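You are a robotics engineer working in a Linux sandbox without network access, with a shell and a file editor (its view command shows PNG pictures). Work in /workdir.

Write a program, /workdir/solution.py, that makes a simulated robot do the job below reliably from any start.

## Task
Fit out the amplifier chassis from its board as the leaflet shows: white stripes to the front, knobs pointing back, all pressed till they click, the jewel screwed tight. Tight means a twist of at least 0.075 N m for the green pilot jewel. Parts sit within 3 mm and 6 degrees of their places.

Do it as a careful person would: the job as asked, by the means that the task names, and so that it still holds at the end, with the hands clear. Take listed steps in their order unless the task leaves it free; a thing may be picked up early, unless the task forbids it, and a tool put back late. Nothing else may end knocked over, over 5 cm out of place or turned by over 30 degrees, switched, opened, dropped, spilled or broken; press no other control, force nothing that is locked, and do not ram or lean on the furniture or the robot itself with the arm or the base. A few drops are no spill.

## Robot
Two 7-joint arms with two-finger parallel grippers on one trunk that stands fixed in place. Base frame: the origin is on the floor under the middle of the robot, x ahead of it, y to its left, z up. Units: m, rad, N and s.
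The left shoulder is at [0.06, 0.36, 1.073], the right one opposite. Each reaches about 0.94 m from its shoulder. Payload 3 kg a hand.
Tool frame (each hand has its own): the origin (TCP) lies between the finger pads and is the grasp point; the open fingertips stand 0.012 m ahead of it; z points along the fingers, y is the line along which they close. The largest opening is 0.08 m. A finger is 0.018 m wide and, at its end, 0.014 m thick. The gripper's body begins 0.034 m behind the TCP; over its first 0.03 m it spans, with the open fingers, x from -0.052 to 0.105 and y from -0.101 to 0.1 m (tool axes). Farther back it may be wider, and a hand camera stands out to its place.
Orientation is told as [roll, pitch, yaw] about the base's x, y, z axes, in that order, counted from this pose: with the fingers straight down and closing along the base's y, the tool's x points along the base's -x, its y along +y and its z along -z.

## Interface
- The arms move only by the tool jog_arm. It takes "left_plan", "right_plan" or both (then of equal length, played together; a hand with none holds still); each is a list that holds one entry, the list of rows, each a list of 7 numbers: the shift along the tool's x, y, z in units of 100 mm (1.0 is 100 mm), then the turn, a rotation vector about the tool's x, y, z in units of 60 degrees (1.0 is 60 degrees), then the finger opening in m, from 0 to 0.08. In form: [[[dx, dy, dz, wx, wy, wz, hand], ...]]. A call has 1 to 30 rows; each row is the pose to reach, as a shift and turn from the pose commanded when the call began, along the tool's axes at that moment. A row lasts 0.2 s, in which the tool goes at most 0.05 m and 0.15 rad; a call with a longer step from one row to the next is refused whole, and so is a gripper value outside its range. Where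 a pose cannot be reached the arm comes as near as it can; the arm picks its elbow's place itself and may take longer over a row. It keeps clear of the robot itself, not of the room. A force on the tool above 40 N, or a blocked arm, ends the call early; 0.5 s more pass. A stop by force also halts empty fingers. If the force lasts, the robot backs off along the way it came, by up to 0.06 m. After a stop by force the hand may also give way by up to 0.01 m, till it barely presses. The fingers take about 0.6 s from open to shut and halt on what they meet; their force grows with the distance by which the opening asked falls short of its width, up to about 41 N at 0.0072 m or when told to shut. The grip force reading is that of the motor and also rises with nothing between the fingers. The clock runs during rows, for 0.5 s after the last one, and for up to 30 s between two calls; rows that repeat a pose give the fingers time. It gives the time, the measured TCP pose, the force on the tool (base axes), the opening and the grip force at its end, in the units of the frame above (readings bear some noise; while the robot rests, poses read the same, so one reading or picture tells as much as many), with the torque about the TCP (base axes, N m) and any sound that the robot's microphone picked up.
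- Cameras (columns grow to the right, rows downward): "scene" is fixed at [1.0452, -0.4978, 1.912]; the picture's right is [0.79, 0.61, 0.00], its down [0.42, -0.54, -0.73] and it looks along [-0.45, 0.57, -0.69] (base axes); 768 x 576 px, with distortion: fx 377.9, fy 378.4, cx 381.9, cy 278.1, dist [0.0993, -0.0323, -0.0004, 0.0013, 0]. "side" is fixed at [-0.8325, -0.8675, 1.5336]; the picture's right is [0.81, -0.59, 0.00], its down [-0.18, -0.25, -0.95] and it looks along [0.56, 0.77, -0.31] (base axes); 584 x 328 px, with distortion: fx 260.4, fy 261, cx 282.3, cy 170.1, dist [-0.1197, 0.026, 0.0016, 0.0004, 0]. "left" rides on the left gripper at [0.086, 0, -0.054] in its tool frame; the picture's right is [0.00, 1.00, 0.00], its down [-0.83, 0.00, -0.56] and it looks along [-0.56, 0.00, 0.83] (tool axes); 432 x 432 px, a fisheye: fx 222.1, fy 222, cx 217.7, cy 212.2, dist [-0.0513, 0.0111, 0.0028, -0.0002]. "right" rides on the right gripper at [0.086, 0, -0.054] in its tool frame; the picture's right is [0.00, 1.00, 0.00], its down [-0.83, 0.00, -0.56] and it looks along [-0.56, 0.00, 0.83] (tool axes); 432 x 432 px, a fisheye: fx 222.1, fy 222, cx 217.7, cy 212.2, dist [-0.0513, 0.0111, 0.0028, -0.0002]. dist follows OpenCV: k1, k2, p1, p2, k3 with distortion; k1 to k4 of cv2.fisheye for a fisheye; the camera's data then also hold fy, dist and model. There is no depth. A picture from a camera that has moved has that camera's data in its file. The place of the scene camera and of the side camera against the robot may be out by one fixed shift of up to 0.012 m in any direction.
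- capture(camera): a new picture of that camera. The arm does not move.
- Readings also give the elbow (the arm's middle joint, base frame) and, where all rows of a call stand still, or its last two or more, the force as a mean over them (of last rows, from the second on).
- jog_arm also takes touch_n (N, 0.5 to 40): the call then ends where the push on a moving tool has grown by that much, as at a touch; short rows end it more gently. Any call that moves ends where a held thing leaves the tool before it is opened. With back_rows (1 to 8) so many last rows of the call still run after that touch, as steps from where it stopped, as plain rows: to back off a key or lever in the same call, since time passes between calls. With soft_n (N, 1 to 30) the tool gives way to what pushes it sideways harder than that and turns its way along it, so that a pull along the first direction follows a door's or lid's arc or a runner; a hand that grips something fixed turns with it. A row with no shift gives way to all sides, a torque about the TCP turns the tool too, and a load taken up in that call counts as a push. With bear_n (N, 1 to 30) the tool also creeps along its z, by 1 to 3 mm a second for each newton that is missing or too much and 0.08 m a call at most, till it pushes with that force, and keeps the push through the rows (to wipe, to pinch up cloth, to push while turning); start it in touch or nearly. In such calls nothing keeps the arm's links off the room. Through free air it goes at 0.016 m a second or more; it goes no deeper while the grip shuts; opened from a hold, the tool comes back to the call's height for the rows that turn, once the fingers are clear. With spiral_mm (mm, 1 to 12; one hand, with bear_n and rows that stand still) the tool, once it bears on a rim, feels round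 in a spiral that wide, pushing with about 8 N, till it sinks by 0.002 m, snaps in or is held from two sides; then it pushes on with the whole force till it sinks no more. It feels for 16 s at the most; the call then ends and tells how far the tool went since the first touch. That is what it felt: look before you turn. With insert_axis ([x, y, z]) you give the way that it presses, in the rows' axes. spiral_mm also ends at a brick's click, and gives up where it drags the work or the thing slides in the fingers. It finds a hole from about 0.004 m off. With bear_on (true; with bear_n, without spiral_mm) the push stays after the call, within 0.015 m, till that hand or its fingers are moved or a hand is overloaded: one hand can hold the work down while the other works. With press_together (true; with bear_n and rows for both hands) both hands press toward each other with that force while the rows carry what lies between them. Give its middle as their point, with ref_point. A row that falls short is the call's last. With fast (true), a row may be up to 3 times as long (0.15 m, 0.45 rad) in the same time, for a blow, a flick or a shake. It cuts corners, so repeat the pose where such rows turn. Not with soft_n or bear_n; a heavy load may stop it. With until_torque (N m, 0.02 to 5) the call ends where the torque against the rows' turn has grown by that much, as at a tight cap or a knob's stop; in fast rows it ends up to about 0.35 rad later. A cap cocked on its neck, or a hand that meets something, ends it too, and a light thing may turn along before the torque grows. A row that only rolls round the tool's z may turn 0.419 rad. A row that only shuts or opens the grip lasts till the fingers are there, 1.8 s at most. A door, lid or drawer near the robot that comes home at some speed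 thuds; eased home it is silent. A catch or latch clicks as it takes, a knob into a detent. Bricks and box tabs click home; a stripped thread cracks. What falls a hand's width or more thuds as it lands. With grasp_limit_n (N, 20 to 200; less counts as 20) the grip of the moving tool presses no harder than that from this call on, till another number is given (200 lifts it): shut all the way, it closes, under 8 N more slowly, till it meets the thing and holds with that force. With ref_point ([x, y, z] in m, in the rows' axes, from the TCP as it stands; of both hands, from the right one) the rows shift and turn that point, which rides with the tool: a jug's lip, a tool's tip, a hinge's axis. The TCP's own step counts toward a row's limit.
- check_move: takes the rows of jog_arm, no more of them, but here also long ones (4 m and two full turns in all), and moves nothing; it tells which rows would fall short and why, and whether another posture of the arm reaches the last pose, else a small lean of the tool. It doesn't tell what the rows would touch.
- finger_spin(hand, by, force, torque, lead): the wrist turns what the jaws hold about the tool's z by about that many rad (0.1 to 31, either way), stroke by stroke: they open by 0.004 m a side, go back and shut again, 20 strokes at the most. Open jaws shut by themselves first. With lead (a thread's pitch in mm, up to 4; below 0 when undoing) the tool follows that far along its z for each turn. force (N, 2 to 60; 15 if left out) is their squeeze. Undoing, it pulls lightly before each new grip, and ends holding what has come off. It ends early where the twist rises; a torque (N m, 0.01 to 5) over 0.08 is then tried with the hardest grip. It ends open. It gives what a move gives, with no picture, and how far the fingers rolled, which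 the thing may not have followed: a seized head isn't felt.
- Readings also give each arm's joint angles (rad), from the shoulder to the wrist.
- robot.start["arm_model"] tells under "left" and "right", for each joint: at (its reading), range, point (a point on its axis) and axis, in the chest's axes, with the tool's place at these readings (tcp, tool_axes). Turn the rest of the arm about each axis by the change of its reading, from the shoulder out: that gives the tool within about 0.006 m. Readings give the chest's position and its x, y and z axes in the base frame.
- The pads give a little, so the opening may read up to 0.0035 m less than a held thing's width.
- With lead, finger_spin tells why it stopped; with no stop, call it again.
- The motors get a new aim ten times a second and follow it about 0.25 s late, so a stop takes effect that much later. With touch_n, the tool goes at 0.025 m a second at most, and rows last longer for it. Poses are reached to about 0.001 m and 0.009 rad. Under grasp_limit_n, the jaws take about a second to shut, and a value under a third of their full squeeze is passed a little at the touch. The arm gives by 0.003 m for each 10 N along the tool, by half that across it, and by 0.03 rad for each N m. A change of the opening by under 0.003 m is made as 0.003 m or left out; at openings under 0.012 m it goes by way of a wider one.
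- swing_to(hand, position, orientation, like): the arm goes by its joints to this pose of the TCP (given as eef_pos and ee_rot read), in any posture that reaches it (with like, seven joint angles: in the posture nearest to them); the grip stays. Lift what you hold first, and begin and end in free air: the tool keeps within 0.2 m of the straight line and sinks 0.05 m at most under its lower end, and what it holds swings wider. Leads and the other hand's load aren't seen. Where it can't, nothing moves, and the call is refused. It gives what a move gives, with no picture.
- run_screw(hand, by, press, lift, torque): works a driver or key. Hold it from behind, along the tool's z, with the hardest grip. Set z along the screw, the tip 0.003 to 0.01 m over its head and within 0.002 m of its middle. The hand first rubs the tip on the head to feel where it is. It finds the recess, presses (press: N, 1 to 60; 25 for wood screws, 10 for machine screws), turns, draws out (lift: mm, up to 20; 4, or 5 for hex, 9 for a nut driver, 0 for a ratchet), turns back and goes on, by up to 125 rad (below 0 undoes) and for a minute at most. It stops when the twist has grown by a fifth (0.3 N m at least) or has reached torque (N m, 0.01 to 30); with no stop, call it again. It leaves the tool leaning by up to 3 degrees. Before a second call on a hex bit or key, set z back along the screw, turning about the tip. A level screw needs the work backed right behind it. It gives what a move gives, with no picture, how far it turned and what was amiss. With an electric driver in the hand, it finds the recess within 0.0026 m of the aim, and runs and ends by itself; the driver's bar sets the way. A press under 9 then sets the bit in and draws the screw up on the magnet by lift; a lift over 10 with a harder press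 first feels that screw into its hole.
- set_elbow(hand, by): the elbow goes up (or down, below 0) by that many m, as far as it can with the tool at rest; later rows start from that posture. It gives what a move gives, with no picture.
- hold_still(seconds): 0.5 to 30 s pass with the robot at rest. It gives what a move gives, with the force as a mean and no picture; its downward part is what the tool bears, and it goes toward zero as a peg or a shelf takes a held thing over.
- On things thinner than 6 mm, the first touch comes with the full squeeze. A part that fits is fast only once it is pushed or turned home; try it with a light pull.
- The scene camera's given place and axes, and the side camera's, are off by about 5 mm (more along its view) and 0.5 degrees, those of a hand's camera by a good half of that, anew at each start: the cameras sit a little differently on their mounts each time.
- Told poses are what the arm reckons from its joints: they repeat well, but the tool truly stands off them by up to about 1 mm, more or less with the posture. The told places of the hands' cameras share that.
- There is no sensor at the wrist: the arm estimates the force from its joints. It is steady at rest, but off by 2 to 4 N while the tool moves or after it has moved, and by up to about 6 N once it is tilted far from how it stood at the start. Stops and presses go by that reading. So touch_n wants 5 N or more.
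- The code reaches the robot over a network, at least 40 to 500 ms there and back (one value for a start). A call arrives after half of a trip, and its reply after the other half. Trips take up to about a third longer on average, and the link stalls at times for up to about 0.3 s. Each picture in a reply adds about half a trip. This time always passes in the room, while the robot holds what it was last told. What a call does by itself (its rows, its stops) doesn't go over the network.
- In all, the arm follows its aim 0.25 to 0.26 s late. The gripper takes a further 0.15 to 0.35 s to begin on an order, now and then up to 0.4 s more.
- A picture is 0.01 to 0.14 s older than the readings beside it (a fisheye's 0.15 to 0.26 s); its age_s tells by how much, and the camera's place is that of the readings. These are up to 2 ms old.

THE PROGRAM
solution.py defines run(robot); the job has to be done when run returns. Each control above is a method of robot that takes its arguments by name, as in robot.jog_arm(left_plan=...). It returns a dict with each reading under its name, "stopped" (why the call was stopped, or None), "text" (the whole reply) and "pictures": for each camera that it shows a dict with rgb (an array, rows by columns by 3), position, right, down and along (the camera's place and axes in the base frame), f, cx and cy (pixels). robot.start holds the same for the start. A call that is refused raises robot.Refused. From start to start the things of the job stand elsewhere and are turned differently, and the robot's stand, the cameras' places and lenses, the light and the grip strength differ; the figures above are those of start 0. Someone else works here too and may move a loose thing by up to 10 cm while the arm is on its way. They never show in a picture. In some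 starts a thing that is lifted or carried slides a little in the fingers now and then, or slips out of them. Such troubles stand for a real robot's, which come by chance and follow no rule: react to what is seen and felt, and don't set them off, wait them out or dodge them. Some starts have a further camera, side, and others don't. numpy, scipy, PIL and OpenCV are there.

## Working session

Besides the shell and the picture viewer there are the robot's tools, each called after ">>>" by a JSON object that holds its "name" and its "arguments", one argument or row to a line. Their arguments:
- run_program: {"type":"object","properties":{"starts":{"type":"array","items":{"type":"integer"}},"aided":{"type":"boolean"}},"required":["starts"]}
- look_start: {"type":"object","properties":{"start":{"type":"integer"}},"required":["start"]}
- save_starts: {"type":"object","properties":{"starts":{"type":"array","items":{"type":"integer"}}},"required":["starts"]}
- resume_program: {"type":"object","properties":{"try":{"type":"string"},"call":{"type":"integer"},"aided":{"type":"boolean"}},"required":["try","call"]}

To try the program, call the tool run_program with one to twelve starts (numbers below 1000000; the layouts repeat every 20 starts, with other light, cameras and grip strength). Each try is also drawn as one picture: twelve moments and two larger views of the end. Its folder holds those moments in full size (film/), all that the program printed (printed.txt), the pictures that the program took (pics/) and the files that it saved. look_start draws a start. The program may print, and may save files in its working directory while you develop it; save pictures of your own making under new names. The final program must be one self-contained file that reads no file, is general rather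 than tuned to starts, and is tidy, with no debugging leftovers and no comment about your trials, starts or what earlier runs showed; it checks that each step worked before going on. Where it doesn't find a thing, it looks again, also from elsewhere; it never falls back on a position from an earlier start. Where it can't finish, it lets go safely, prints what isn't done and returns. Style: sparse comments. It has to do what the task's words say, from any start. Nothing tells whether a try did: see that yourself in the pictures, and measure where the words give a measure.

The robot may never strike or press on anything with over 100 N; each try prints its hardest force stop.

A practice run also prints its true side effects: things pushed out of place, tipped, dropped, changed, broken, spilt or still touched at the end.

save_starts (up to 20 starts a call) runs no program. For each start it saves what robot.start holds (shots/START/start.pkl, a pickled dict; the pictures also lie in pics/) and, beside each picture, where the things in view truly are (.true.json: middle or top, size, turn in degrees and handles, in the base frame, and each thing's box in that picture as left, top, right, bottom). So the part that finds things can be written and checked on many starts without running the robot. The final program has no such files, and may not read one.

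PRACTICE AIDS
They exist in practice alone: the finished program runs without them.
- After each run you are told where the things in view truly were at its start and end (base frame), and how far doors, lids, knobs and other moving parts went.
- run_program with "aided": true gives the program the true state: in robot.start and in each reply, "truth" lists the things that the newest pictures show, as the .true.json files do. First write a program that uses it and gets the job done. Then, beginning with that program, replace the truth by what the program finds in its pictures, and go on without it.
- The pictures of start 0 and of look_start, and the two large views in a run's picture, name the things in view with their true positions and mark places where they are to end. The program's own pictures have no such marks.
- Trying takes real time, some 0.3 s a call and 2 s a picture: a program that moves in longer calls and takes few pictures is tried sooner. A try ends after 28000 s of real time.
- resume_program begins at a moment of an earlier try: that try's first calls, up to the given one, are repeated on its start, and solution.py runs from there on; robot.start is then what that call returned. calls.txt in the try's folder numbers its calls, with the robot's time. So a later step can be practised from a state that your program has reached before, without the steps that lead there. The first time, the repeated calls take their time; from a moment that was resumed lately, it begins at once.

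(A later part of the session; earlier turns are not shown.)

```bash
cd /workdir/dev; ls -la; wc -l p*.py; cat build.sh; cat p1_model.py
```

```text
total 212
drwxr-xr-x 3 agent agent  4096 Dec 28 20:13 .
drwxr-xr-x 8 agent agent  4096 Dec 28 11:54 ..
-rw-r--r-- 1 agent agent 12792 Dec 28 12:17 aided_job.py
-rw-r--r-- 1 agent agent 10312 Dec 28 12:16 aided_job_v1.py
-rw-r--r-- 1 agent agent  3541 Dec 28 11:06 base.py
-rwxr-xr-x 1 agent agent   239 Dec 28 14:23 build.sh
-rw-r--r-- 1 agent agent  6482 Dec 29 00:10 cover.py
-rw-r--r-- 1 agent agent   726 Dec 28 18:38 drops.py
-rw-r--r-- 1 agent agent   315 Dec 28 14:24 ed.py
-rw-r--r-- 1 agent agent  2212 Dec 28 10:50 geo.py
-rw-r--r-- 1 agent agent  3301 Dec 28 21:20 h.py
-rwxr-xr-x 1 agent agent   326 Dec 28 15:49 lg
-rwxr-xr-x 1 agent agent   324 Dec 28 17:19 mkexp.sh
-rw-r--r-- 1 agent agent  4997 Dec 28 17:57 mock.py
-rw-r--r-- 1 agent agent   870 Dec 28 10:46 mont.py
drwxr-xr-x 2 agent agent  4096 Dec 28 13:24 old
-rw-r--r-- 1 agent agent  9931 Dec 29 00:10 p1_model.py
-rw-r--r-- 1 agent agent  6537 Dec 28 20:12 p2_arm.py
-rw-r--r-- 1 agent agent  8972 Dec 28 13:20 p3_camera.py
-rw-r--r-- 1 agent agent 12540 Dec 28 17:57 p4_parts.py
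-rw-r--r-- 1 agent agent 12969 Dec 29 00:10 p5_scene.py
-rw-r--r-- 1 agent agent 33186 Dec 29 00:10 p6_job.py
-rw-r--r-- 1 agent agent  8900 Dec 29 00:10 spy.py
-rw-r--r-- 1 agent agent   370 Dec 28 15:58 t.py
-rw-r--r-- 1 agent agent   523 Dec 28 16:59 upto.py
  275 p1_model.py
  142 p2_arm.py
  199 p3_camera.py
  230 p4_parts.py
  224 p5_scene.py
  665 p6_job.py
 1735 total
#!/bin/bash
# build.sh [extra files...]  -> /workdir/solution.py
cd /workdir/dev; cat p1_model.py p3_camera.py p4_parts.py p2_arm.py p5_scene.py p6_job.py "$@" > ../solution.py; python3 -m py_compile ../solution.py && wc -l ../solution.py
"""Fits out the valve amplifier chassis from its kit board, in the leaflet's order."""
import copy
from contextlib import suppress
from dataclasses import dataclass, field, replace
from functools import cache, cached_property, partial
from itertools import product

import cv2
import numpy as np
from scipy.ndimage import maximum_filter1d
from scipy.optimize import least_squares
from scipy.spatial import KDTree
from scipy.spatial.transform import Rotation

rad = np.radians
UP = np.array([0.0, 0.0, 1.0])


class Trouble(Exception):
    """A step cannot be finished."""


class Setback(Trouble):
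    """A try failed, and another may work."""


# ---------------------------------------------------------------- the kit

@dataclass(frozen=True)
class Kind:
    """A kind of part. Heights count from its seat, the face that it stands on."""
    name: str
    radius: float
    height: float
    grip: float        # height of the TCP
    pins: float        # how far it reaches below its seat
    cup: float         # height of its cup on the board
    travel: float      # from the rim of its place to fully home
    keyed: bool

    @property
    def opening(self):
        return 2 * self.radius + 0.013

    @property
    def squat(self):
        return self.height < 2 * self.radius


JEWEL = Kind('jewel', 0.0105, 0.017, 0.015, 0.0, 0.0, 0.004, False)
KNOB = Kind('knob', 0.011, 0.018, 0.0165, 0.0, 0.0, 0.012, True)
POWER = Kind('power valve', 0.016, 0.088, 0.070, 0.013, 0.014, 0.0125, True)
RECTIFIER = Kind('rectifier', 0.016, 0.068, 0.050, 0.013, 0.014, 0.0125, True)
CAN = Kind('filter can', 0.017, 0.063, 0.050, 0.013, 0.014, 0.0125, True)
PREAMP = Kind('preamp valve', 0.0105, 0.045, 0.032, 0.008, 0.010, 0.007, False)
SHIELD = Kind('shield', 0.014, 0.062, 0.052, 0.0, 0.0, 0.010, False)

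# Chassis frame: origin mid deck, x to the back, y to the left. Rectangles are (middle, half size).
DECK = (0.09, 0.18)
CORNER_BLOCKS = ((0.0855, 0.1755), (0.0135, 0.0135))
BOARD = ((-0.01, 0.0), (0.115, 0.36))
BOARD_LEVEL, BENCH_LEVEL = -0.048, -0.063
STRIP = -0.049
PILOT = (-0.068, 0.11)
SHAFTS = [(-0.068, -0.05), (-0.068, -0.11)]
OCTALS = [(0.0505, 0.04), (0.0505, -0.03), (-0.018, 0.075), (-0.018, 0.145)]
NOVALS = [(-0.018, -0.025), (-0.018, -0.08), (-0.018, -0.135)]
OCTAL_TOP, NOVAL_TOP = 0.014, 0.012
TRANSFORMERS = [((0.052, 0.132), (0.027, 0.046), 0.070), ((0.054, -0.125), (0.024, 0.040), 0.056)]
LETTERING = ([((-0.069, y), (0.008, 0.013)) for y in (-0.002, 0.022, 0.046, 0.07, 0.142)]
             + [((-0.084, y), (0.005, 0.016)) for _, y in SHAFTS] + [((-0.042, y), (0.005, 0.019)) for _, y in NOVALS])
LEAFLET = (0.15, 0.42, 0.263)
PEG = 0.009
THREAD_PITCH, THREAD_TURNS = 0.001, 3

# The leaflet's steps: kind, place on the deck, height of the seat over the deck.
STEPS = ([(JEWEL, PILOT, 0.006)] + [(KNOB, p, 0.002) for p in SHAFTS]
         + [(POWER, p, OCTAL_TOP) for p in OCTALS[:2]]
         + [(RECTIFIER, OCTALS[2], OCTAL_TOP), (CAN, OCTALS[3], OCTAL_TOP)]
         + [(PREAMP, p, NOVAL_TOP + 0.001) for p in NOVALS] + [(SHIELD, p, 0.002) for p in NOVALS])


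@dataclass(eq=False)
class Part:
    kind: Kind
    seat: np.ndarray = None
    axis: np.ndarray = None
    known: bool = False
    fitted: bool = False
    drags: list = field(default_factory=list)
    readings: list = field(default_factory=list)       # of its mark: (turn, weight)
    views: list = field(default_factory=list)          # that showed it as it lies now

    def put(self, seat, axis=UP, views=()):
        self.seat, self.axis, self.known, self.readings, self.views = seat, axis, True, [], list(views)

    @property
    def upright(self):
        return self.axis[2] > 0.99

    @property
    def lies(self):
        return abs(self.axis[2]) < 0.99

    @property
    def middle(self):
        return self.seat + self.axis * self.kind.height / 2

    def share(self, view):
        """How much of it the view shows."""
        return evidence(self.kind, view, self.seat[None], self.axis[None])[2][0]

    def mark(self):
        """(turn, weight); at turn 0 a stripe is to the robot and a pointer away from it."""
        if not any(weight for _, weight in self.readings):
            return 0.0, 0.0
        turns, weights = np.array(self.readings).T
        agreeing = (np.abs(wrap(turns - turns[:, None])) < rad(10)) * weights
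        weights = agreeing[agreeing.sum(1).argmax()]
        return np.angle(weights @ np.exp(1j * turns)), weights.sum()


# ---------------------------------------------------------------- geometry

@dataclass
class Frame:
    origin: np.ndarray
    yaw: float

    def at(self, xy, z=0.0):
        return self.world(np.array([xy[0], xy[1], z]))

    def world(self, points):
        return self.origin + points @ yawed(self.yaw).T

    def local(self, points):
        return (points - self.origin) @ yawed(self.yaw)


def yawed(angle):
    c, s = np.cos(angle), np.sin(angle)
    return np.array([[c, -s, 0], [s, c, 0], [0, 0, 1.0]])


def wrap(angle):
    return (angle + np.pi) % (2 * np.pi) - np.pi


def unit(v):
    return v / (np.linalg.norm(v, axis=-1, keepdims=True) + 1e-12)


def apart(a, b):
    return np.linalg.norm((a - b)[..., :2], axis=-1)


def within(points, centre, radius):
    return apart(points[..., :2], np.array(centre[:2])) < radius


def inside(points, centre, half):
    return (np.abs(points[..., :2] - centre) < half).all(-1)


def lattice(*axes):
    return np.stack(np.meshgrid(*axes, indexing='ij'), -1)


def plan_grid(half_x, half_y, pitch):
    return lattice(*(np.arange(-round(h / pitch), round(h / pitch) + 1) * pitch for h in (half_x, half_y)), [0.0])[:, :, 0]


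def box_shell(x, y, z, pitch=0.008):
    grid = lattice(*(np.linspace(a, b, int(np.ceil(abs(b - a) / pitch)) + 1) for a, b in (x, y, z)))
    inner = np.zeros(grid.shape[:3], bool)
    inner[1:-1, 1:-1, 1:-1] = True
    return grid[~inner]


def ring(axis, angles):
    """Directions round the axis; on an upright one, 0 is to the back."""
    across = unit(np.cross(axis, [1.0, 1e-6, 0]))
    return np.outer(np.cos(angles), np.cross(across, axis)) + np.outer(np.sin(angles), across)


def outline(kind, seat, axis, extra=0.0):
    heights = np.linspace(-kind.pins - extra, kind.height + extra, 9)
    return (seat + heights[:, None, None] * axis + (kind.radius + extra) * ring(axis, rad(np.arange(0, 360, 30)))).reshape(-1, 3)


# ---------------------------------------------------------------- the hand
# A pose is [x, y, z, yaw, tilt, roll]. Tilt leans the fingers toward the yaw; roll lifts one end of the hand.

FINGERS_DOWN = np.diag([-1.0, 1.0, -1.0])
PALM = np.vstack([
    box_shell((-0.021, 0.021), (-0.102, 0.102), (-0.034, -0.05)),
    box_shell((-0.026, 0.026), (-0.102, 0.102), (-0.065, -0.13), 0.018),
    box_shell((-0.052, -0.028), (-0.017, 0.017), (-0.046, -0.087), 0.012),
    box_shell((0.074, 0.112), (-0.013, 0.013), (-0.048, -0.09), 0.013),
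    box_shell((0.03, 0.074), (-0.005, 0.005), (-0.07, -0.09), 0.015),
    box_shell((-0.045, 0.045), (-0.045, 0.045), (-0.11, -0.14), 0.03),
    box_shell((-0.055, 0.055), (-0.05, 0.05), (-0.16, -0.28), 0.03)])
FINGER = [box_shell((-0.009, 0.009), (0, 0.015), (0.012, 0.012), 0.004),
          box_shell((-0.009, 0.009), (0, 0.015), (0.006, -0.006), 0.006),
          box_shell((-0.0095, 0.0095), (0.003, 0.02), (-0.012, -0.012), 0.006),
          box_shell((-0.0105, 0.0105), (0.005, 0.027), (-0.018, -0.034), 0.008)]


def pose_at(position, yaw=0.0, tilt=0.0, roll=0.0):
    return np.array([*position, yaw, tilt, roll])


def shifted(pose, by):
    return pose + np.r_[by, 0, 0, 0]


def tool_axes(poses):
    angles = poses.reshape(-1, 6)[:, [4, 5, 3]] * [-1, 1, 1]
    return (Rotation.from_euler('yxz', angles).as_matrix() @ FINGERS_DOWN).reshape(*poses.shape[:-1], 3, 3)


def backed(poses, by):
    """The poses drawn back along the fingers."""
    return np.concatenate([poses[..., :3] - by * tool_axes(poses)[..., 2], poses[..., 3:]], -1)


def placed(poses, shape):
    return poses[..., None, :3] + shape @ np.swapaxes(tool_axes(poses), -1, -2)


def fingers(opening, boxes=FINGER):
    return [(box + [0, opening / 2, 0]) * [1, side, 1] for box in boxes for side in (1, -1)]


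def hand(opening):
    return np.vstack([PALM, *fingers(opening)])


def in_the_way(opening):
    """The pieces of the hand that its own camera sees."""
    finger = [box_shell((-0.010, 0.010), (-0.001, 0.016), (0.013, -0.008), 1),
              box_shell((-0.0115, 0.0115), (0.003, 0.029), (-0.008, -0.036), 1)]
    return fingers(opening, finger) + [box_shell(x, (y, y + 0.026), z, 0.02) for y in np.arange(-0.104, 0.1, 0.026)
                                       for x, z in (((-0.021, 0.023), (-0.033, -0.05)), ((0.02, 0.03), (-0.036, -0.13)))]


@dataclass
class Load:
    """A part in a hand, with its seat and axis in the tool's frame."""
    part: Part
    seat: np.ndarray
    axis: np.ndarray

    @classmethod
    def held_at(cls, pose, part, seat, axis):
        return cls(part, (seat - pose[:3]) @ tool_axes(pose), axis @ tool_axes(pose))

    @property
    def bite(self):
        """How far the pads reach past the part's axis."""
        return np.abs(self.axis) @ [0.012, 0, 0.009] - np.linalg.norm(np.cross(self.seat, self.axis))

    @property
    def tilt(self):
        """The hand's tilt that has the part upright."""
        return np.arctan2(-self.axis[0], -self.axis[2])

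    def at(self, pose):
        return pose[..., :3] + tool_axes(pose) @ self.seat, tool_axes(pose) @ self.axis

    def pose_for(self, seat, yaw, lean=0.0):
        """The hand's pose that has the part stand on that seat, or on its edge there if it is to lean."""
        kind, pose = self.part.kind, pose_at(seat, yaw, self.tilt - lean)
        middle = kind.height / 2 * abs(np.cos(lean)) + kind.radius * abs(np.sin(lean))
        return shifted(pose, middle * UP - tool_axes(pose) @ (self.seat + kind.height / 2 * self.axis))
```

```bash
cd /workdir/dev; cat p5_scene.py
```

```text
# ---------------------------------------------------------------- what stands where

CELL = 0.0015
MAP = plan_grid(0.33, 0.75, CELL)
MARGINS = (0.0015, 0.003, 0.006, 0.009, 0.012)
BERTH = 0.006
SURE, LIKELY, GONE = 0.74, 0.56, 0.5        # bounds on a part's likeness


def levels(points):
    """Heights of deck, board or bench under points of the chassis frame."""
    return np.select([inside(points, (0, 0), DECK), inside(np.abs(points), *CORNER_BLOCKS), inside(points, *BOARD)],
                     [0, BOARD_LEVEL + 0.009, BOARD_LEVEL], BENCH_LEVEL)


def halfway(kind):
    """Where parts of that kind stand in their places before they are pressed home."""
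    return [(*place, height + kind.travel / 2) for other, place, height in STEPS if other is kind]


def cells(points):
    return np.clip(np.rint((points[..., :2] - MAP[0, 0, :2]) / CELL), 0, np.subtract(MAP.shape[:2], 1)).astype(int)


class Relief:
    """A height map of things to keep clear of."""

    def __init__(self, chassis, heights, balks):
        self.chassis, self.grown, self.balks = chassis, {0: np.float32(heights)}, balks

    def gaps(self, points, margin):
        """How far the points are over all that lies within the margin of them."""
        if margin not in self.grown:
            disc = cv2.getStructuringElement(cv2.MORPH_ELLIPSE, (2 * round(margin / CELL) + 1,) * 2)
            self.grown[margin] = cv2.dilate(self.grown[0], disc)
        points = self.chassis.local(points)
        return points[..., 2] - self.grown[margin][tuple(np.moveaxis(cells(points), -1, 0))]

    def room(self, poses, opening):
        """The widest margin that the hand keeps at each pose."""
        tips, room = np.vstack(fingers(opening)), np.zeros(len(poses))
        left = np.arange(len(poses))
        for margin in MARGINS:
            for stride, (shape, above) in product((13, 1), ((tips, 0.001), (PALM, margin))):
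                if len(left):
                    left = left[self.gaps(placed(poses[left], shape[::stride]), margin).min(-1) > above]
            room[left] = margin
        for balk in self.balks:
            room[(np.linalg.norm(poses[:, :3] - balk[:3], axis=1) < 0.06) & (np.abs(wrap(poses - balk)[:, 3:]) < rad(17)).all(1)] = 0
        return room

    def rise(self, poses, shape, margin=BERTH):
        """How far each pose has to go up for the shape to pass freely."""
        return np.maximum(0.014 - self.gaps(placed(poses, shape), margin).min(-1), 0)

    def paths(self, arm, goal, margin):
        """(cost, poses) of ways to the goal, bowed toward the robot and turning early or late by various amounts."""
        way, shape, tight = goal - arm.pose, arm.shape(), margin < BERTH
        count = int(max(np.linalg.norm(way[:3]) / 0.028, np.linalg.norm(way[3:]) / 0.12)) + 1
        shares = np.linspace(0, 1, 3 * count + 1)
        paces = [shares, shares ** 3, 1 - (1 - shares) ** 3]
        yaw_paces, tilt_paces = (paces if abs(turn) > rad(least) else paces[:1] for turn, least in zip(way[3:], (70, 30)))
        for bow, yaw_pace, tilt_pace in product((0, 0.03, 0.06, 0.16 if tight else 0.1), yaw_paces, tilt_paces):
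            line = arm.pose + way * np.column_stack([shares, shares, shares, yaw_pace, tilt_pace, shares])
            leeway = (self.chassis.local(line[:, :3])[:, 0] + max(bow - 0.02, 0.08)).clip(0)
            line[:, 0] -= np.minimum(bow * np.abs(np.sin(np.pi * shares)) ** 0.7, leeway)
            rise = self.rise(line, shape, margin)
            floors = maximum_filter1d(np.where(rise > 0, line[:, 2] + rise, line[:, 2].min()), 7)
            arch = np.minimum(np.maximum.accumulate(floors), np.maximum.accumulate(floors[::-1])[::-1])
            line[:, 2] = np.maximum(line[:, 2], arch if tight else floors.max())
            short = (0.012 - arm.reach(line[1:])).clip(0)
            yield line[:, 2].max() + 0.4 * bow + 0.03 * (yaw_pace is not shares) + 10 * short.max() + short.mean(), line[::3]

    def route(self, arm, goal):
        """Stations to the goal: up, across and down, or closer over things where the arm cannot reach that high."""
        for margin in (BERTH, MARGINS[0]):
            end = shifted(goal, self.rise(goal, PALM, margin) * UP)
            first, *line = path = min(self.paths(arm, end, margin), key=lambda option: option[0])[1]
            if arm.reach(path).min() > 0.003:
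                break
        return ([first, first] if first[2] > arm.pose[2] else []) + line + ([line[-1], end] if line[-1][2] > end[2] + 1e-6 else [])


class Scene:
    def __init__(self, chassis):
        self.chassis, self.leaflet = chassis, None
        self.parts = [Part(kind) for kind, _, _ in STEPS]
        self.cups = []        # tops of the valves' cups and of the shields' pegs
        self.marks = []
        self.bare = []        # views of the place with the parts masked out
        self.balks = []       # poses that a hand failed to get to

    def strayed(self):
        return [part for part in self.parts if not part.known and part.seat is not None]

    def loose(self, kind):
        parts = [part for part in self.parts if part.kind is kind and part.known and not part.fitted]
        return sorted(parts, key=lambda part: apart(part.seat, self.chassis.origin))

    def follow(self, view):
        """The board can slide on the bench, with all that is on it."""
        slid = drift(view, self.chassis, self.marks)
        if slid is not None:
            old, new = self.chassis, Frame(self.chassis.origin + [*slid[:2] / 2, 0], self.chassis.yaw + slid[2] / 3)
            for part in self.parts:
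                if part.known:
                    part.seat = new.world(old.local(part.seat))
            self.chassis = new

    def relief(self, *without, clutter=True):
        heights = levels(MAP)
        for centre, half, top in TRANSFORMERS:
            heights[inside(MAP, centre, half)] = top
        if clutter:
            behind = MAP[..., 0] - BOARD[0][0] - BOARD[1][0]
            heights[behind > 0.055] = BENCH_LEVEL + 0.09
            heights[(behind > 0.13) | ((behind > 0.055) & (np.abs(MAP[..., 1]) > BOARD[1][1] + 0.04))] = BENCH_LEVEL + 0.25
        if clutter and self.leaflet:
            depth, width, height = LEAFLET
            points = self.leaflet.local(self.chassis.world(MAP))
            panel = BENCH_LEVEL + height * np.minimum(points[..., 0] / depth + 0.52, 1)
            heights = np.where(inside(points, (0.02, 0), (depth / 2 + 0.022, width / 2)), np.maximum(heights, panel), heights)
        discs = ([(*p, OCTAL_TOP, 0.017) for p in OCTALS] + [(*p, NOVAL_TOP, 0.0125) for p in NOVALS]
                 + [(*p, 0.014, 0.004) for p in SHAFTS] + [(*PILOT, 0.010, 0.007)] + [(*cup, cup[2] - BOARD_LEVEL + 0.002) for cup in self.cups])
        for part in self.parts:
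            if part.known and part not in without:
                kind, lean = part.kind, np.hypot(*part.axis[:2])
                ends = np.linspace(lean * kind.radius / 2 - kind.pins, kind.height - lean * kind.radius / 2, 20)
                discs += [(*p, kind.radius) for p in self.chassis.local(part.seat + np.outer(ends, part.axis) + lean * kind.radius * UP)]
        tops = np.full(heights.shape, -1, np.float32)
        for *centre, top, radius in sorted(discs, key=lambda disc: disc[2]):
            cv2.circle(tops, cells(np.array(centre))[::-1].tolist(), round(radius / CELL), top, -1)
        return Relief(self.chassis, np.maximum(heights, tops), self.balks)

    def rests(self, part, lying=False):
        """Free places where the part can stand or lie."""
        kind = part.kind
        if kind.cup and not lying:
            spots = [cup for cup in self.cups if abs(cup[2] - BOARD_LEVEL - kind.cup) < 0.0005]
        else:
            spots = ([(PILOT[0], y, 0) for y in (-0.005, 0.025, 0.055)]
                     + [(x, side * y, BOARD_LEVEL) for x in (-0.085, -0.05) for y in (0.26, 0.32) for side in (1, -1)])
        return self.free(part, spots)

    def free(self, part, spots):
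        spots = self.chassis.world(np.reshape(spots, (-1, 3)))
        return spots[self.relief(part).gaps(spots, part.kind.radius + 0.006) > -0.003]

    def standing(self, kind, spots):
        """Upright poses at those spots, and in the places meant for that kind."""
        places = [place for place in halfway(kind) if within(spots, place, 0.004).any()]
        seats = self.chassis.world(np.vstack([spots + np.outer(levels(spots) + kind.cup, UP), *places]))
        return seats, np.tile(UP, (len(seats), 1))

    def lying(self, kind, spots):
        """Poses on its side, resting on whatever is highest to either side of its middle."""
        angles = rad(np.arange(0, 360, 15))
        middles = np.repeat(self.chassis.world(spots) * [1, 1, 0], len(angles), 0)
        ways = np.tile(ring(UP, angles), (len(spots), 1))
        offsets = np.linspace(-0.45, 0.45, 6) * kind.height
        relief = self.relief(*(part for part in self.parts if part.known and part.upright), clutter=False)
        ground = -relief.gaps(middles[:, None] + offsets[:, None] * ways[:, None], 0.003)
        a, b = np.array(list(product(range(3), range(3, 6)))).T
        slopes = (ground[:, b] - ground[:, a]) / (offsets[b] - offsets[a])
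        heights = ground[:, a] - slopes * offsets[a]
        highest = np.arange(len(ground)), heights.argmax(1)
        axes = unit(ways + np.outer(slopes[highest], UP))
        return middles + np.outer(heights[highest] + kind.radius, UP) - axes * kind.height / 2, axes

    def masked(self, views, *but):
        bodies = [outline(p.kind, p.seat, p.axis) for p in self.parts if p.known and p not in but]
        return [view.without(bodies) for view in views]

    def read_mark(self, part, views):
        if part.kind.keyed and part.upright:
            part.readings += [read_turn(part.kind, view, part.seat, UP) for view in views]

    def check(self, views):
        """Loose parts that the views should show and do not are no longer known."""
        for part in self.parts:
            if part.known and not part.fitted:
                clear = [v for v, m in zip(views, self.masked(views, part)) if part.share(m) > 0.7
                         and np.linalg.norm(v.eye - part.seat) < 0.26 and not self.screened(v, part)]
                if clear and refine(part.kind, clear, part.seat, part.axis, 0.0015 * np.eye(3), rounds=4, count=60, colour_weight=1)[0] < GONE:
                    part.known = False

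    def screened(self, view, part):
        ray = self.chassis.local(np.linspace(part.seat + 0.004 * UP, view.eye, 40))
        return (ray[:, 2] < levels(ray)).any() or any((inside(ray, c, h) & (ray[:, 2] < top)).any() for c, h, top in TRANSFORMERS)

    def candidates(self, kind, views, spots, count):
        """(score, seat, axis), best first. What looked like such a part while none was there counts for less."""
        found = []
        for spot, _ in hunt(kind, views, *self.standing(kind, spots), count + 2):
            score, seat, _ = refine(kind, views, spot, UP, 0.002 * np.eye(3)[:3 if self.bare else 2], colour_weight=1)
            found.append((score, np.r_[seat[:2], spot[2]] if abs(seat[2] - spot[2]) < 0.004 else seat, UP))
        if self.bare:
            found += [locate(kind, views, *pose) for pose in hunt(kind, views, *self.lying(kind, spots), count + 6)]
        for k, (score, seat, axis) in enumerate(found if self.bare else ()):
            nearest = sorted(self.bare, key=lambda view: np.linalg.norm(view.eye - seat))[:4]
            found[k] = score - likeness(kind, nearest, seat[None], axis[None], 1)[0] / 2, seat, axis
        return sorted(found, key=lambda candidate: -candidate[0])

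    def search(self, views, centre, half, least=SURE):
        """Looks for the parts that are not known within a rectangle of the chassis frame; gives the doubtful finds."""
        spots = plan_grid(*half, 0.004).reshape(-1, 3) + [*centre, 0]
        spots, doubtful = spots[inside(spots, np.add(BOARD[0], (-0.02, 0)), np.add(BOARD[1], (0.07, 0.09)))], []
        for kind in (CAN, POWER, RECTIFIER, SHIELD, KNOB, JEWEL, PREAMP):
            missing = [part for part in self.parts if part.kind is kind and not part.known]
            if not (missing and len(spots)):
                continue
            for score, seat, axis in self.candidates(kind, self.masked(views), spots, len(missing)):
                middle = seat + axis * kind.height / 2
                if not missing or any(apart(part.middle, middle) < 0.9 * (kind.radius + part.kind.radius) for part in self.parts
                                      if part.known and not (part.fitted and (kind, part.kind) == (SHIELD, PREAMP))):
                    continue
                if score > least:
                    missing[-1].put(seat, axis, views)
                    self.read_mark(missing.pop(), views)
                elif score > LIKELY:
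                    doubtful.append((score, self.chassis.local(middle)[:2]))
        return doubtful
```

```bash
cd /workdir/dev; sed -n 1,400p p6_job.py
```

```text
# ---------------------------------------------------------------- choosing grips

NOTCH = rad(5)
YAWS, TILTS = np.arange(-36, 36) * NOTCH, np.arange(-2, 7) * NOTCH
SUMS = (np.arange(72)[:, None] + np.arange(72)) % 72
EASY = 0.005
LEGIBLE, CLEAR = 0.06, 0.2        # weights of a mark's readings


@dataclass
class Leg:
    """One carry of an upright part, to a rest or, where that is None, to its place."""
    arm: Arm
    tilt: float
    take: float
    put: float
    turn: float
    rest: np.ndarray = None


def ease(arms, relief, kind, seat, skew=0.0):
    """How well a hand fits round an upright part at that seat, by arm, tilt and yaw; 0 where it does not."""
    poses = lattice(*(seat + kind.grip * UP)[:, None], TILTS, YAWS + skew, [0.0])[0, 0, 0, :, :, 0][..., [0, 1, 2, 4, 3, 5]]
    reached = np.array([arm.reaches(poses) for arm in arms])
    wanted, room = reached.any(0) & (np.abs(YAWS) < rad(121)), np.zeros(poses.shape[:2])
    room[wanted] = relief.room(poses[wanted], kind.opening)
    return reached * (room > 0) * (room + 0.004 - 0.0008 * np.abs(YAWS) - 0.002 * np.abs(TILTS)[:, None] - 0.2 * TILTS[:, None] ** 6)


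def grips(here, there):
    """Ease of a carry by arm, tilt, the notches that it turns the part, and the yaw of the grip."""
    return np.minimum(here[:, :, None], there[:, :, SUMS])


def next_leg(arms, scene, part, goal, turn, direct):
    """The first of up to three carries that bring the part, now at that turn, to its place the right way round."""
    kind, relief = part.kind, scene.relief(part)
    notches = round((turn - scene.chassis.yaw) / NOTCH) % 72
    skew = wrap(turn - notches * NOTCH)
    start, end = ease(arms, relief, kind, part.seat, skew), ease(arms, relief, kind, goal, scene.chassis.yaw)
    if kind is JEWEL:
        end[:, TILTS != 0] = 0
    arrived = (np.arange(72) == 0) | (not kind.keyed)

    def onward(here, there, worth):
        return np.minimum(grips(here, there).max((0, 1, 3)), worth[SUMS]).max(1)

    def best(options):
        worth, rest, there, later = max(((onward(start, there, later)[notches], rest, there, later)
                                         for rest, there, later in options), key=lambda option: option[0])
        table = (grips(start, there) + 0.01 * (start[:, :, None] + there[:, :, SUMS])) * (later[SUMS[notches]] > worth - 1e-6)[:, None]
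        side, tilt, swing, yaw = np.unravel_index(table.argmax(), table.shape)
        return worth, Leg(arms[side], TILTS[tilt], YAWS[yaw] + skew, YAWS[SUMS[swing, yaw]] + scene.chassis.yaw,
                          SUMS[notches, swing] * NOTCH + scene.chassis.yaw, rest)

    worth, leg = best([(None, end, arrived * 1.0)]) if direct else (0, None)
    if worth < EASY and len(rests := scene.rests(part)):
        tables = [ease(arms, relief, kind, rest, scene.chassis.yaw) for rest in rests]
        after = [onward(table, end, arrived * 1.0) for table in tables]
        longer = [np.max([onward(table, *then) for then in zip(tables, after)], 0) for table in tables]
        for later in (after, longer):
            relay = best(zip(rests, tables, later))
            if worth < EASY and relay[0] > worth + 0.001:
                worth, leg = relay
    return leg if worth > 0 else None


def fallen_grips(arm, part, near_rest):
    """Poses that close the hand across a part that lies or leans, and how good a hold each is for righting it."""
    kind, across = part.kind, ring(part.axis, YAWS[::2])
    across = across[np.abs(across[:, 2]) < 0.55]
    heights = [kind.height / 2] if kind.squat else np.arange(kind.grip + 0.004, 0, -0.004)
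    k, tilt, height, back = lattice(np.arange(len(across)), rad(np.arange(-50, 51, 10)), heights, np.arange(5) * 0.003).reshape(-1, 4).T
    x, y, z = across[k.astype(int)].T
    poses = backed(np.c_[part.seat + np.outer(height, part.axis), arm.wound(np.arctan2(-x, y)), tilt, np.arcsin(z)], back[:, None])
    upright = np.arctan2(*-(part.axis @ tool_axes(poses))[:, ::2].T)
    crosswise, lengthwise = np.abs([np.sin(upright), np.cos(upright)])
    firm = ((0.012 - back) * crosswise + 0.005 * lengthwise > 0.0029) & (height + back * lengthwise < kind.grip + 0.0105)
    if kind.squat:
        flaw = 0.01 * np.abs(upright - upright.clip(rad(-45), rad(20))) + (not near_rest)
    else:
        askew = np.abs(np.abs(upright) - np.pi / 2)
        high = near_rest & (height > 0.027 + 0.012 * askew)
        low = (height < kind.grip - 0.024 - 0.012 * askew) & (upright > 0) & (not near_rest)
        from_top = near_rest & (height > kind.grip - 0.001) & (np.abs(upright - rad(10)) < rad(21))
        flaw = np.where(from_top, 0, np.where((high | low) & (askew < rad(25)), 0.003, 0.02)
                        + 0.006 * askew + 0.08 * np.abs(height - kind.height / 2))
    fit = firm & (flaw < 1) & arm.reaches(poses)
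    return poses[fit], -(flaw + 0.5 * back + 0.005 * np.abs(z) + 0.0005 * np.abs(poses[:, 3]) + 0.003 * tilt ** 2)[fit]


def touches(arm, part):
    """Poses that set the shut fingertips on top of a part, and how good each is for dragging it."""
    kind = part.kind
    yaw, tilt, aside, along = lattice(arm.wound(YAWS[::2]), rad([0, 15, 25, 35, 45, -25, -35, -45]), [-0.01, 0, 0.01],
                                      [0] if kind.squat else np.array([-0.3, 0, 0.25]) * kind.height).reshape(-1, 4).T
    tops = part.middle + np.outer(along, part.axis) + (kind.radius if part.lies else kind.height / 2) * UP
    poses = np.c_[tops, yaw, tilt, 0 * yaw]
    x, y, z = np.moveaxis(tool_axes(poses), -1, 0)
    poses[:, :3] -= 0.009 * np.sign(tilt)[:, None] * x + aside[:, None] * y + 0.012 * z
    flaw = 0.4 * np.abs(aside) + 0.1 * np.abs(along) + 0.003 * np.abs(tilt) + 0.005 * (tilt != 0) * np.abs(y @ part.axis) + 0.001 * np.abs(yaw)
    fit = arm.reaches(poses)
    return poses[fit], -flaw[fit]


def second_grip(giver, held_at, heights, tilts):
    """A pose in which the other hand can grip the part that the giver holds; None if the hands would touch."""
    seat, axis = giver.load.at(held_at)
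    lean = np.arctan2(giver.sign * axis[1], axis[2])
    poses = np.array([pose_at(seat + height * axis, giver.sign * np.pi / 2, min(tilt - lean, rad(100)))
                      for height in heights for tilt in tilts])
    gaps = KDTree(placed(held_at, hand(giver.width))).query(placed(poses, hand(giver.width)))[0].min(1)
    return poses[np.minimum(gaps, 0.009).argmax()] if gaps.max() > 0.005 else None


# ---------------------------------------------------------------- the job

class Job:
    def __init__(self, robot):
        self.arms = [Arm(robot, 'left'), Arm(robot, 'right')]
        self.scene = None
        self.stops = self.redone = 0

    def other(self, arm):
        return self.arms[arm is self.arms[0]]

    # ---- getting about

    def go(self, arm, goal):
        relief, origin = self.scene.relief(), arm.pose
        for _ in range(2):
            if arm.move(*relief.route(arm, goal)):
                return arm.settle()
            if arm.reply['stopped'] and 'out of reach' not in arm.reply['text']:
                self.stops += 1
                break
        self.scene.balks.append(goal)
        arm.move(*relief.route(arm, origin), step=0.015)
        raise (Setback if self.stops < 4 else Trouble)(f'the {arm.side} arm was stopped on its way')

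    def park(self, arm):
        rest = pose_at((0.53, 0.36 * arm.sign, self.scene.chassis.origin[2] + 0.18))
        if np.linalg.norm(arm.pose - rest) > 0.01:
            self.go(arm, rest)

    def stand_clear(self):
        for arm in self.arms:
            self.park(arm)
        return True

    def travel(self, arm, goal):
        self.park(self.other(arm))
        self.go(arm, goal)

    def look_round(self, point, arm=None, yaws=(60, 0, -60)):
        """Views of a point of the chassis frame from several sides."""
        point = self.scene.chassis.at(point, 0.105)
        arm = arm or min(self.arms, key=lambda a: apart(a.shoulder, point))
        arm.opening = 0.08
        offsets = np.insert(lattice(np.arange(-0.12, 0.03, 0.02), np.arange(-0.12, 0.13, 0.02), [0.0], rad([0, 10, 20]), [0.0]).reshape(-1, 5), 3, 0, 1)
        relief, views = self.scene.relief(), []
        for yaw in sorted(rad(yaws), reverse=arm.pose[3] > 0):
            poses = pose_at(point, self.scene.chassis.yaw + yaw) + offsets
            rise = relief.rise(poses, arm.shape())
            poses[:, 2] += rise
            cost = np.linalg.norm(offsets[:, :2], axis=1) + 2 * rise + 0.06 * offsets[:, 4] + (arm.reach(poses) < 0.012)
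            self.travel(arm, poses[cost.argmin()])
            views.append(arm.look())
        return views

    def face(self, part):
        return self.look_round(self.scene.chassis.local(part.seat) - [0.02, 0, 0], yaws=(45, 0, -45))

    # ---- finding things

    def find_chassis(self):
        for x in (0.62, 0.7, 0.52):
            for arm in self.arms:
                arm.move(pose_at((x, 0.2 * arm.sign, 1.18)), rest=2)
            views = [arm.look() for arm in self.arms]
            match, chassis = spot_chassis(views)
            if match > 0.5:
                self.scene = Scene(chassis)
                self.place_leaflet(views)
                return
        raise Trouble('the chassis was not found')

    def place_leaflet(self, views):
        contrast, leaflet = spot_leaflet(views, self.scene.chassis)
        if contrast > 0.35:
            self.scene.leaflet = leaflet

    def calibrate(self, views, level=None):
        for slack in (0.02, 0.006, 0.003)[level is not None:]:
            seen = [s for view in views for s in sightings(view, self.scene.chassis, socket_marks(), slack)]
            if len(seen) < 2 * len(views):
                raise Setback('too few sockets showed')
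            self.scene.chassis, misses = adjust(self.scene.chassis, seen, [arm.camera.mount for arm in self.arms], level)
        if np.median(misses) > 1:
            raise Setback('the sockets did not fit the chassis')

    def feel_deck(self, arm):
        arm.opening = 0.0
        self.travel(arm, pose_at(self.scene.chassis.at((PILOT[0], -0.01), 0.03), self.scene.chassis.yaw))
        if arm.shift(-0.032 * UP, step=0.003, rest=0, touch_n=6):
            raise Setback('the deck was not felt')
        level = arm.measured()[2] - 0.012
        arm.shift(0.03 * UP)
        return level

    def survey(self):
        self.find_chassis()
        views = [v for arm in self.arms[::-1] for v in self.look_round((0, 0.09 * arm.sign), arm)]
        self.calibrate(views)
        self.calibrate(views, self.feel_deck(self.arms[0]))
        scene = self.scene
        balance(views, scene.chassis)
        scene.marks = socket_marks() + printed_marks(views, scene.chassis)
        self.place_leaflet(views)
        for sign in (1, -1):
            views += self.look_round((0, 0.27 * sign))
            scene.search(views[-3:], (BOARD[0][0], 0.275 * sign), (BOARD[1][0], 0.085))
        scene.cups = [np.r_[scene.chassis.local(part.seat)[:2], BOARD_LEVEL + (part.kind.cup or PEG)]
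                      for part in scene.parts if part.known and not part.kind.squat]
        self.seek(lambda: not all(part.known for part in scene.parts))
        scene.bare = scene.masked(views)
        return True

    def seek(self, wanted):
        """While something is wanted, looks where parts were last seen, then all over the board, then at doubtful finds."""
        if not wanted():
            return
        scene, doubtful = self.scene, []
        self.stand_clear()
        last = [scene.chassis.local(part.seat)[:2] for part in scene.strayed()]
        grid = lattice([0.04, -0.08], [0.33, 0.11, -0.11, -0.33]).reshape(-1, 2)
        for centre in last + sorted(grid, key=lambda centre: min((apart(centre, spot) for spot in last), default=0)):
            if wanted():
                views = self.look_round(centre)
                scene.check(views)
                doubtful += scene.search(views, centre, (0.12, 0.12))
        for _, centre in sorted(doubtful, key=lambda find: -find[0])[:4]:
            if wanted():
                scene.search(self.look_round(centre), centre, (0.02, 0.02), LIKELY)
        for part in scene.strayed():
            part.seat = None

    # ---- handling

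    def take(self, arm, part, pose, lead):
        """Goes in along lead, grips the part and lifts it a little."""
        kind, start, before = part.kind, arm.pose, shifted(pose, -lead)
        part.known = False
        if not arm.move(before, step=0.005, rest=0, touch_n=9):
            before = start
        else:
            arm.move(pose, step=0.005, touch_n=7)
        load = Load.held_at(arm.pose, part, part.seat, part.axis)
        if np.linalg.norm((arm.pose - pose)[:3]) > (0.009 if part.lies else 0.003) or load.bite < 0.002:
            self.scene.balks.append(pose)
            arm.move(before, start, step=0.015)
            raise Setback(f'the hand met something on its way to the {kind.name}')
        arm.jaws(0.0)
        arm.load, arm.source = load if arm.holds(kind) else None, None
        lifted = shifted(arm.pose, (kind.pins + 0.012) * UP)
        if not (arm.load and any(arm.move(lifted, step=0.006) for _ in range(2))):
            arm.load = None
            arm.jaws(kind.opening)
            arm.move(before, start, step=0.015)
            raise Setback(f'the {kind.name} did not come with the hand')

    def pick(self, part, leg):
        """Takes an upright part after a close look at it; gives the yaw at which to put it."""
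        arm, kind, scene = leg.arm, part.kind, self.scene
        arm.opening = kind.opening
        self.travel(arm, pose_at(part.seat + (kind.height + 0.035) * UP, leg.take, leg.tilt))
        view = arm.look()
        scene.follow(view)
        scene.check([view])
        alone = scene.masked([view], part)
        if part.share(*alone) > 0.4:
            score, seat, _ = refine(kind, alone, part.seat, UP, 0.0025 * np.eye(3)[:2], colour_weight=1)
            part.known &= score > GONE and apart(seat, part.seat) < 0.0035
            part.seat = (part.seat + seat) / 2
        if scene.strayed():
            raise Setback(f'things round the {kind.name} have moved')
        scene.read_mark(part, [view])
        turn, weight = part.mark()
        self.take(arm, part, pose_at(part.seat + kind.grip * UP, leg.take, leg.tilt), -(kind.height - kind.grip + 0.02) * UP)
        arm.source = part.seat, leg.take
        return leg.put + (wrap(leg.turn - turn - leg.put + leg.take) if weight > LEGIBLE else 0)

    def inspect(self, arm):
        """Sees how the part sits in the hand."""
        view = arm.look()
        arm.load = in_hand(view, arm.measured(), arm.load)
        return view

    def bring(self, arm, seat, yaw, headroom, lean=0.0):
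        """Holds the part over a seat of the chassis frame; gives the pose that has it there."""
        self.travel(arm, arm.load.pose_for(self.scene.chassis.world(seat) + (headroom + 0.014) * UP, yaw, lean))
        self.scene.follow(arm.look() if lean else self.inspect(arm))
        home = arm.load.pose_for(self.scene.chassis.world(seat), yaw, lean)
        arm.move(shifted(home, max(headroom, arm.pose[2] - home[2], self.scene.relief().rise(home, PALM)) * UP), step=0.01)
        arm.settle()
        return home

    def release(self, arm, kind):
        arm.load = None
        arm.jaws(kind.opening)
        arm.shift((kind.height - kind.grip + 0.03) * UP)
        arm.settle()

    def set_down(self, arm, seat, yaw, mark=(0.0, 0.0), lean=0.0):
        part = arm.load.part
        seat = self.scene.chassis.local(seat)
        home = self.bring(arm, seat, yaw, part.kind.pins + 0.01, lean)
        arm.lower(shifted(home, -0.012 * UP))
        if not (part.kind.squat or lean) and arm.measured()[2] > home[2] + 0.004:
            arm.feel_round(8, 4)
            if arm.measured()[2] > home[2] + 0.006:
                raise Setback(f'the {part.kind.name} did not come to stand')
        part.put(self.scene.chassis.world(seat) + (arm.measured() - home)[:3] * [1, 1, 0])
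        part.readings, part.known = [mark], not lean
        self.release(arm, part.kind)

    def put_back(self, arm):
        source, arm.source = arm.source, None
        self.set_down(arm, *source)

    def press_in(self, arm, seat, yaw):
        kind = arm.load.part.kind
        self.bring(arm, seat, yaw, kind.travel + 0.006 + (0.045 if kind is SHIELD else 0))

        def gap():
            return (arm.load.at(arm.measured())[0] - self.scene.chassis.world(seat))[2]

        def check_entry():
            if not arm.clicked:
                self.inspect(arm)
                if gap() > kind.travel - 0.0025 + 0.0015 * (kind is not SHIELD) or arm.load.at(arm.pose)[1][2] < 0.99:
                    raise Setback(f'the {kind.name} did not enter its place')

        arm.clicked = False
        arm.lower(shifted(arm.pose, -(gap() + 0.003) * UP))
        first = gap()
        if kind.travel - 0.003 < first < kind.travel + 0.004:
            arm.shift(-0.02 * UP, step=0.0015, rest=0, touch_n=14)
        if not arm.clicked and gap() > kind.travel - 0.0035 and (gap() > first - 0.0015 or gap() > kind.travel - 0.001):
            arm.feel_round(30 if first < kind.travel + 0.004 else 8, 4)
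            check_entry()
        for force in (30, 40):
            if not arm.clicked:
                arm.shift(-0.04 * UP, step=0.0015, rest=0, touch_n=force)
                check_entry()
        self.release(arm, kind)
        if not arm.clicked:
            self.press_on_top(arm, kind, self.scene.chassis.world(seat), yaw)

    def press_on_top(self, arm, kind, seat, yaw):
        arm.jaws(0.0)
        tilt = arm.pose[4]
        top = backed(pose_at(seat + kind.height * UP, yaw, tilt), 0.012)
        arm.move(shifted(top, (kind.travel + 0.008) * UP))
        arm.move(shifted(top, -0.035 * UP), step=0.002, rest=0, touch_n=40)
        home = arm.measured()[2] < top[2] + 0.002 + 0.009 * abs(tilt)
        arm.shift(0.03 * UP)
        if not (arm.clicked or home):
            raise Setback(f'the {kind.name} did not click home')

    def screw_on(self, arm, seat, yaw):
        home = self.bring(arm, seat, yaw, JEWEL.travel + 0.006)
        arm.clicked = False
        arm.lower(shifted(home, -0.003 * UP))
        entered = arm.measured()[2] < home[2] + 0.001 or arm.feel_round(8, 3)
        if not entered or arm.measured()[2] > home[2] + 0.003:
            raise Setback('the jewel did not go onto its thread')
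        start = (arm.measured()[:3] + self.scene.chassis.world(seat) + JEWEL.grip * UP) / 2
        arm.load = None
        arm.jaws(JEWEL.opening)

        def stroke(turns, angle, force, torque):
            # The hand's body clears the transformer only within a quarter turn from here.
            arm.move(pose_at(start - min(turns, THREAD_TURNS) * THREAD_PITCH * UP, self.scene.chassis.yaw + rad(52)))
            return arm.spin(angle, force, torque)

        for turns in np.arange(0, THREAD_TURNS + 1.5, 0.25):
            if stroke(turns, np.pi / 2, 15, 0.1) and turns >= THREAD_TURNS - 1:
                break
        tight = any([stroke(turns, 0.5, 25, 0.13) for _ in range(2)]) or stroke(turns, 0.5, 25, 0.09)
        self.release(arm, JEWEL)
        if not tight:
            raise Setback('the jewel did not come tight')

    # ---- parts that have fallen or are hemmed in

    def near_rest(self, arm, part):
        relief = self.scene.relief(part)
```

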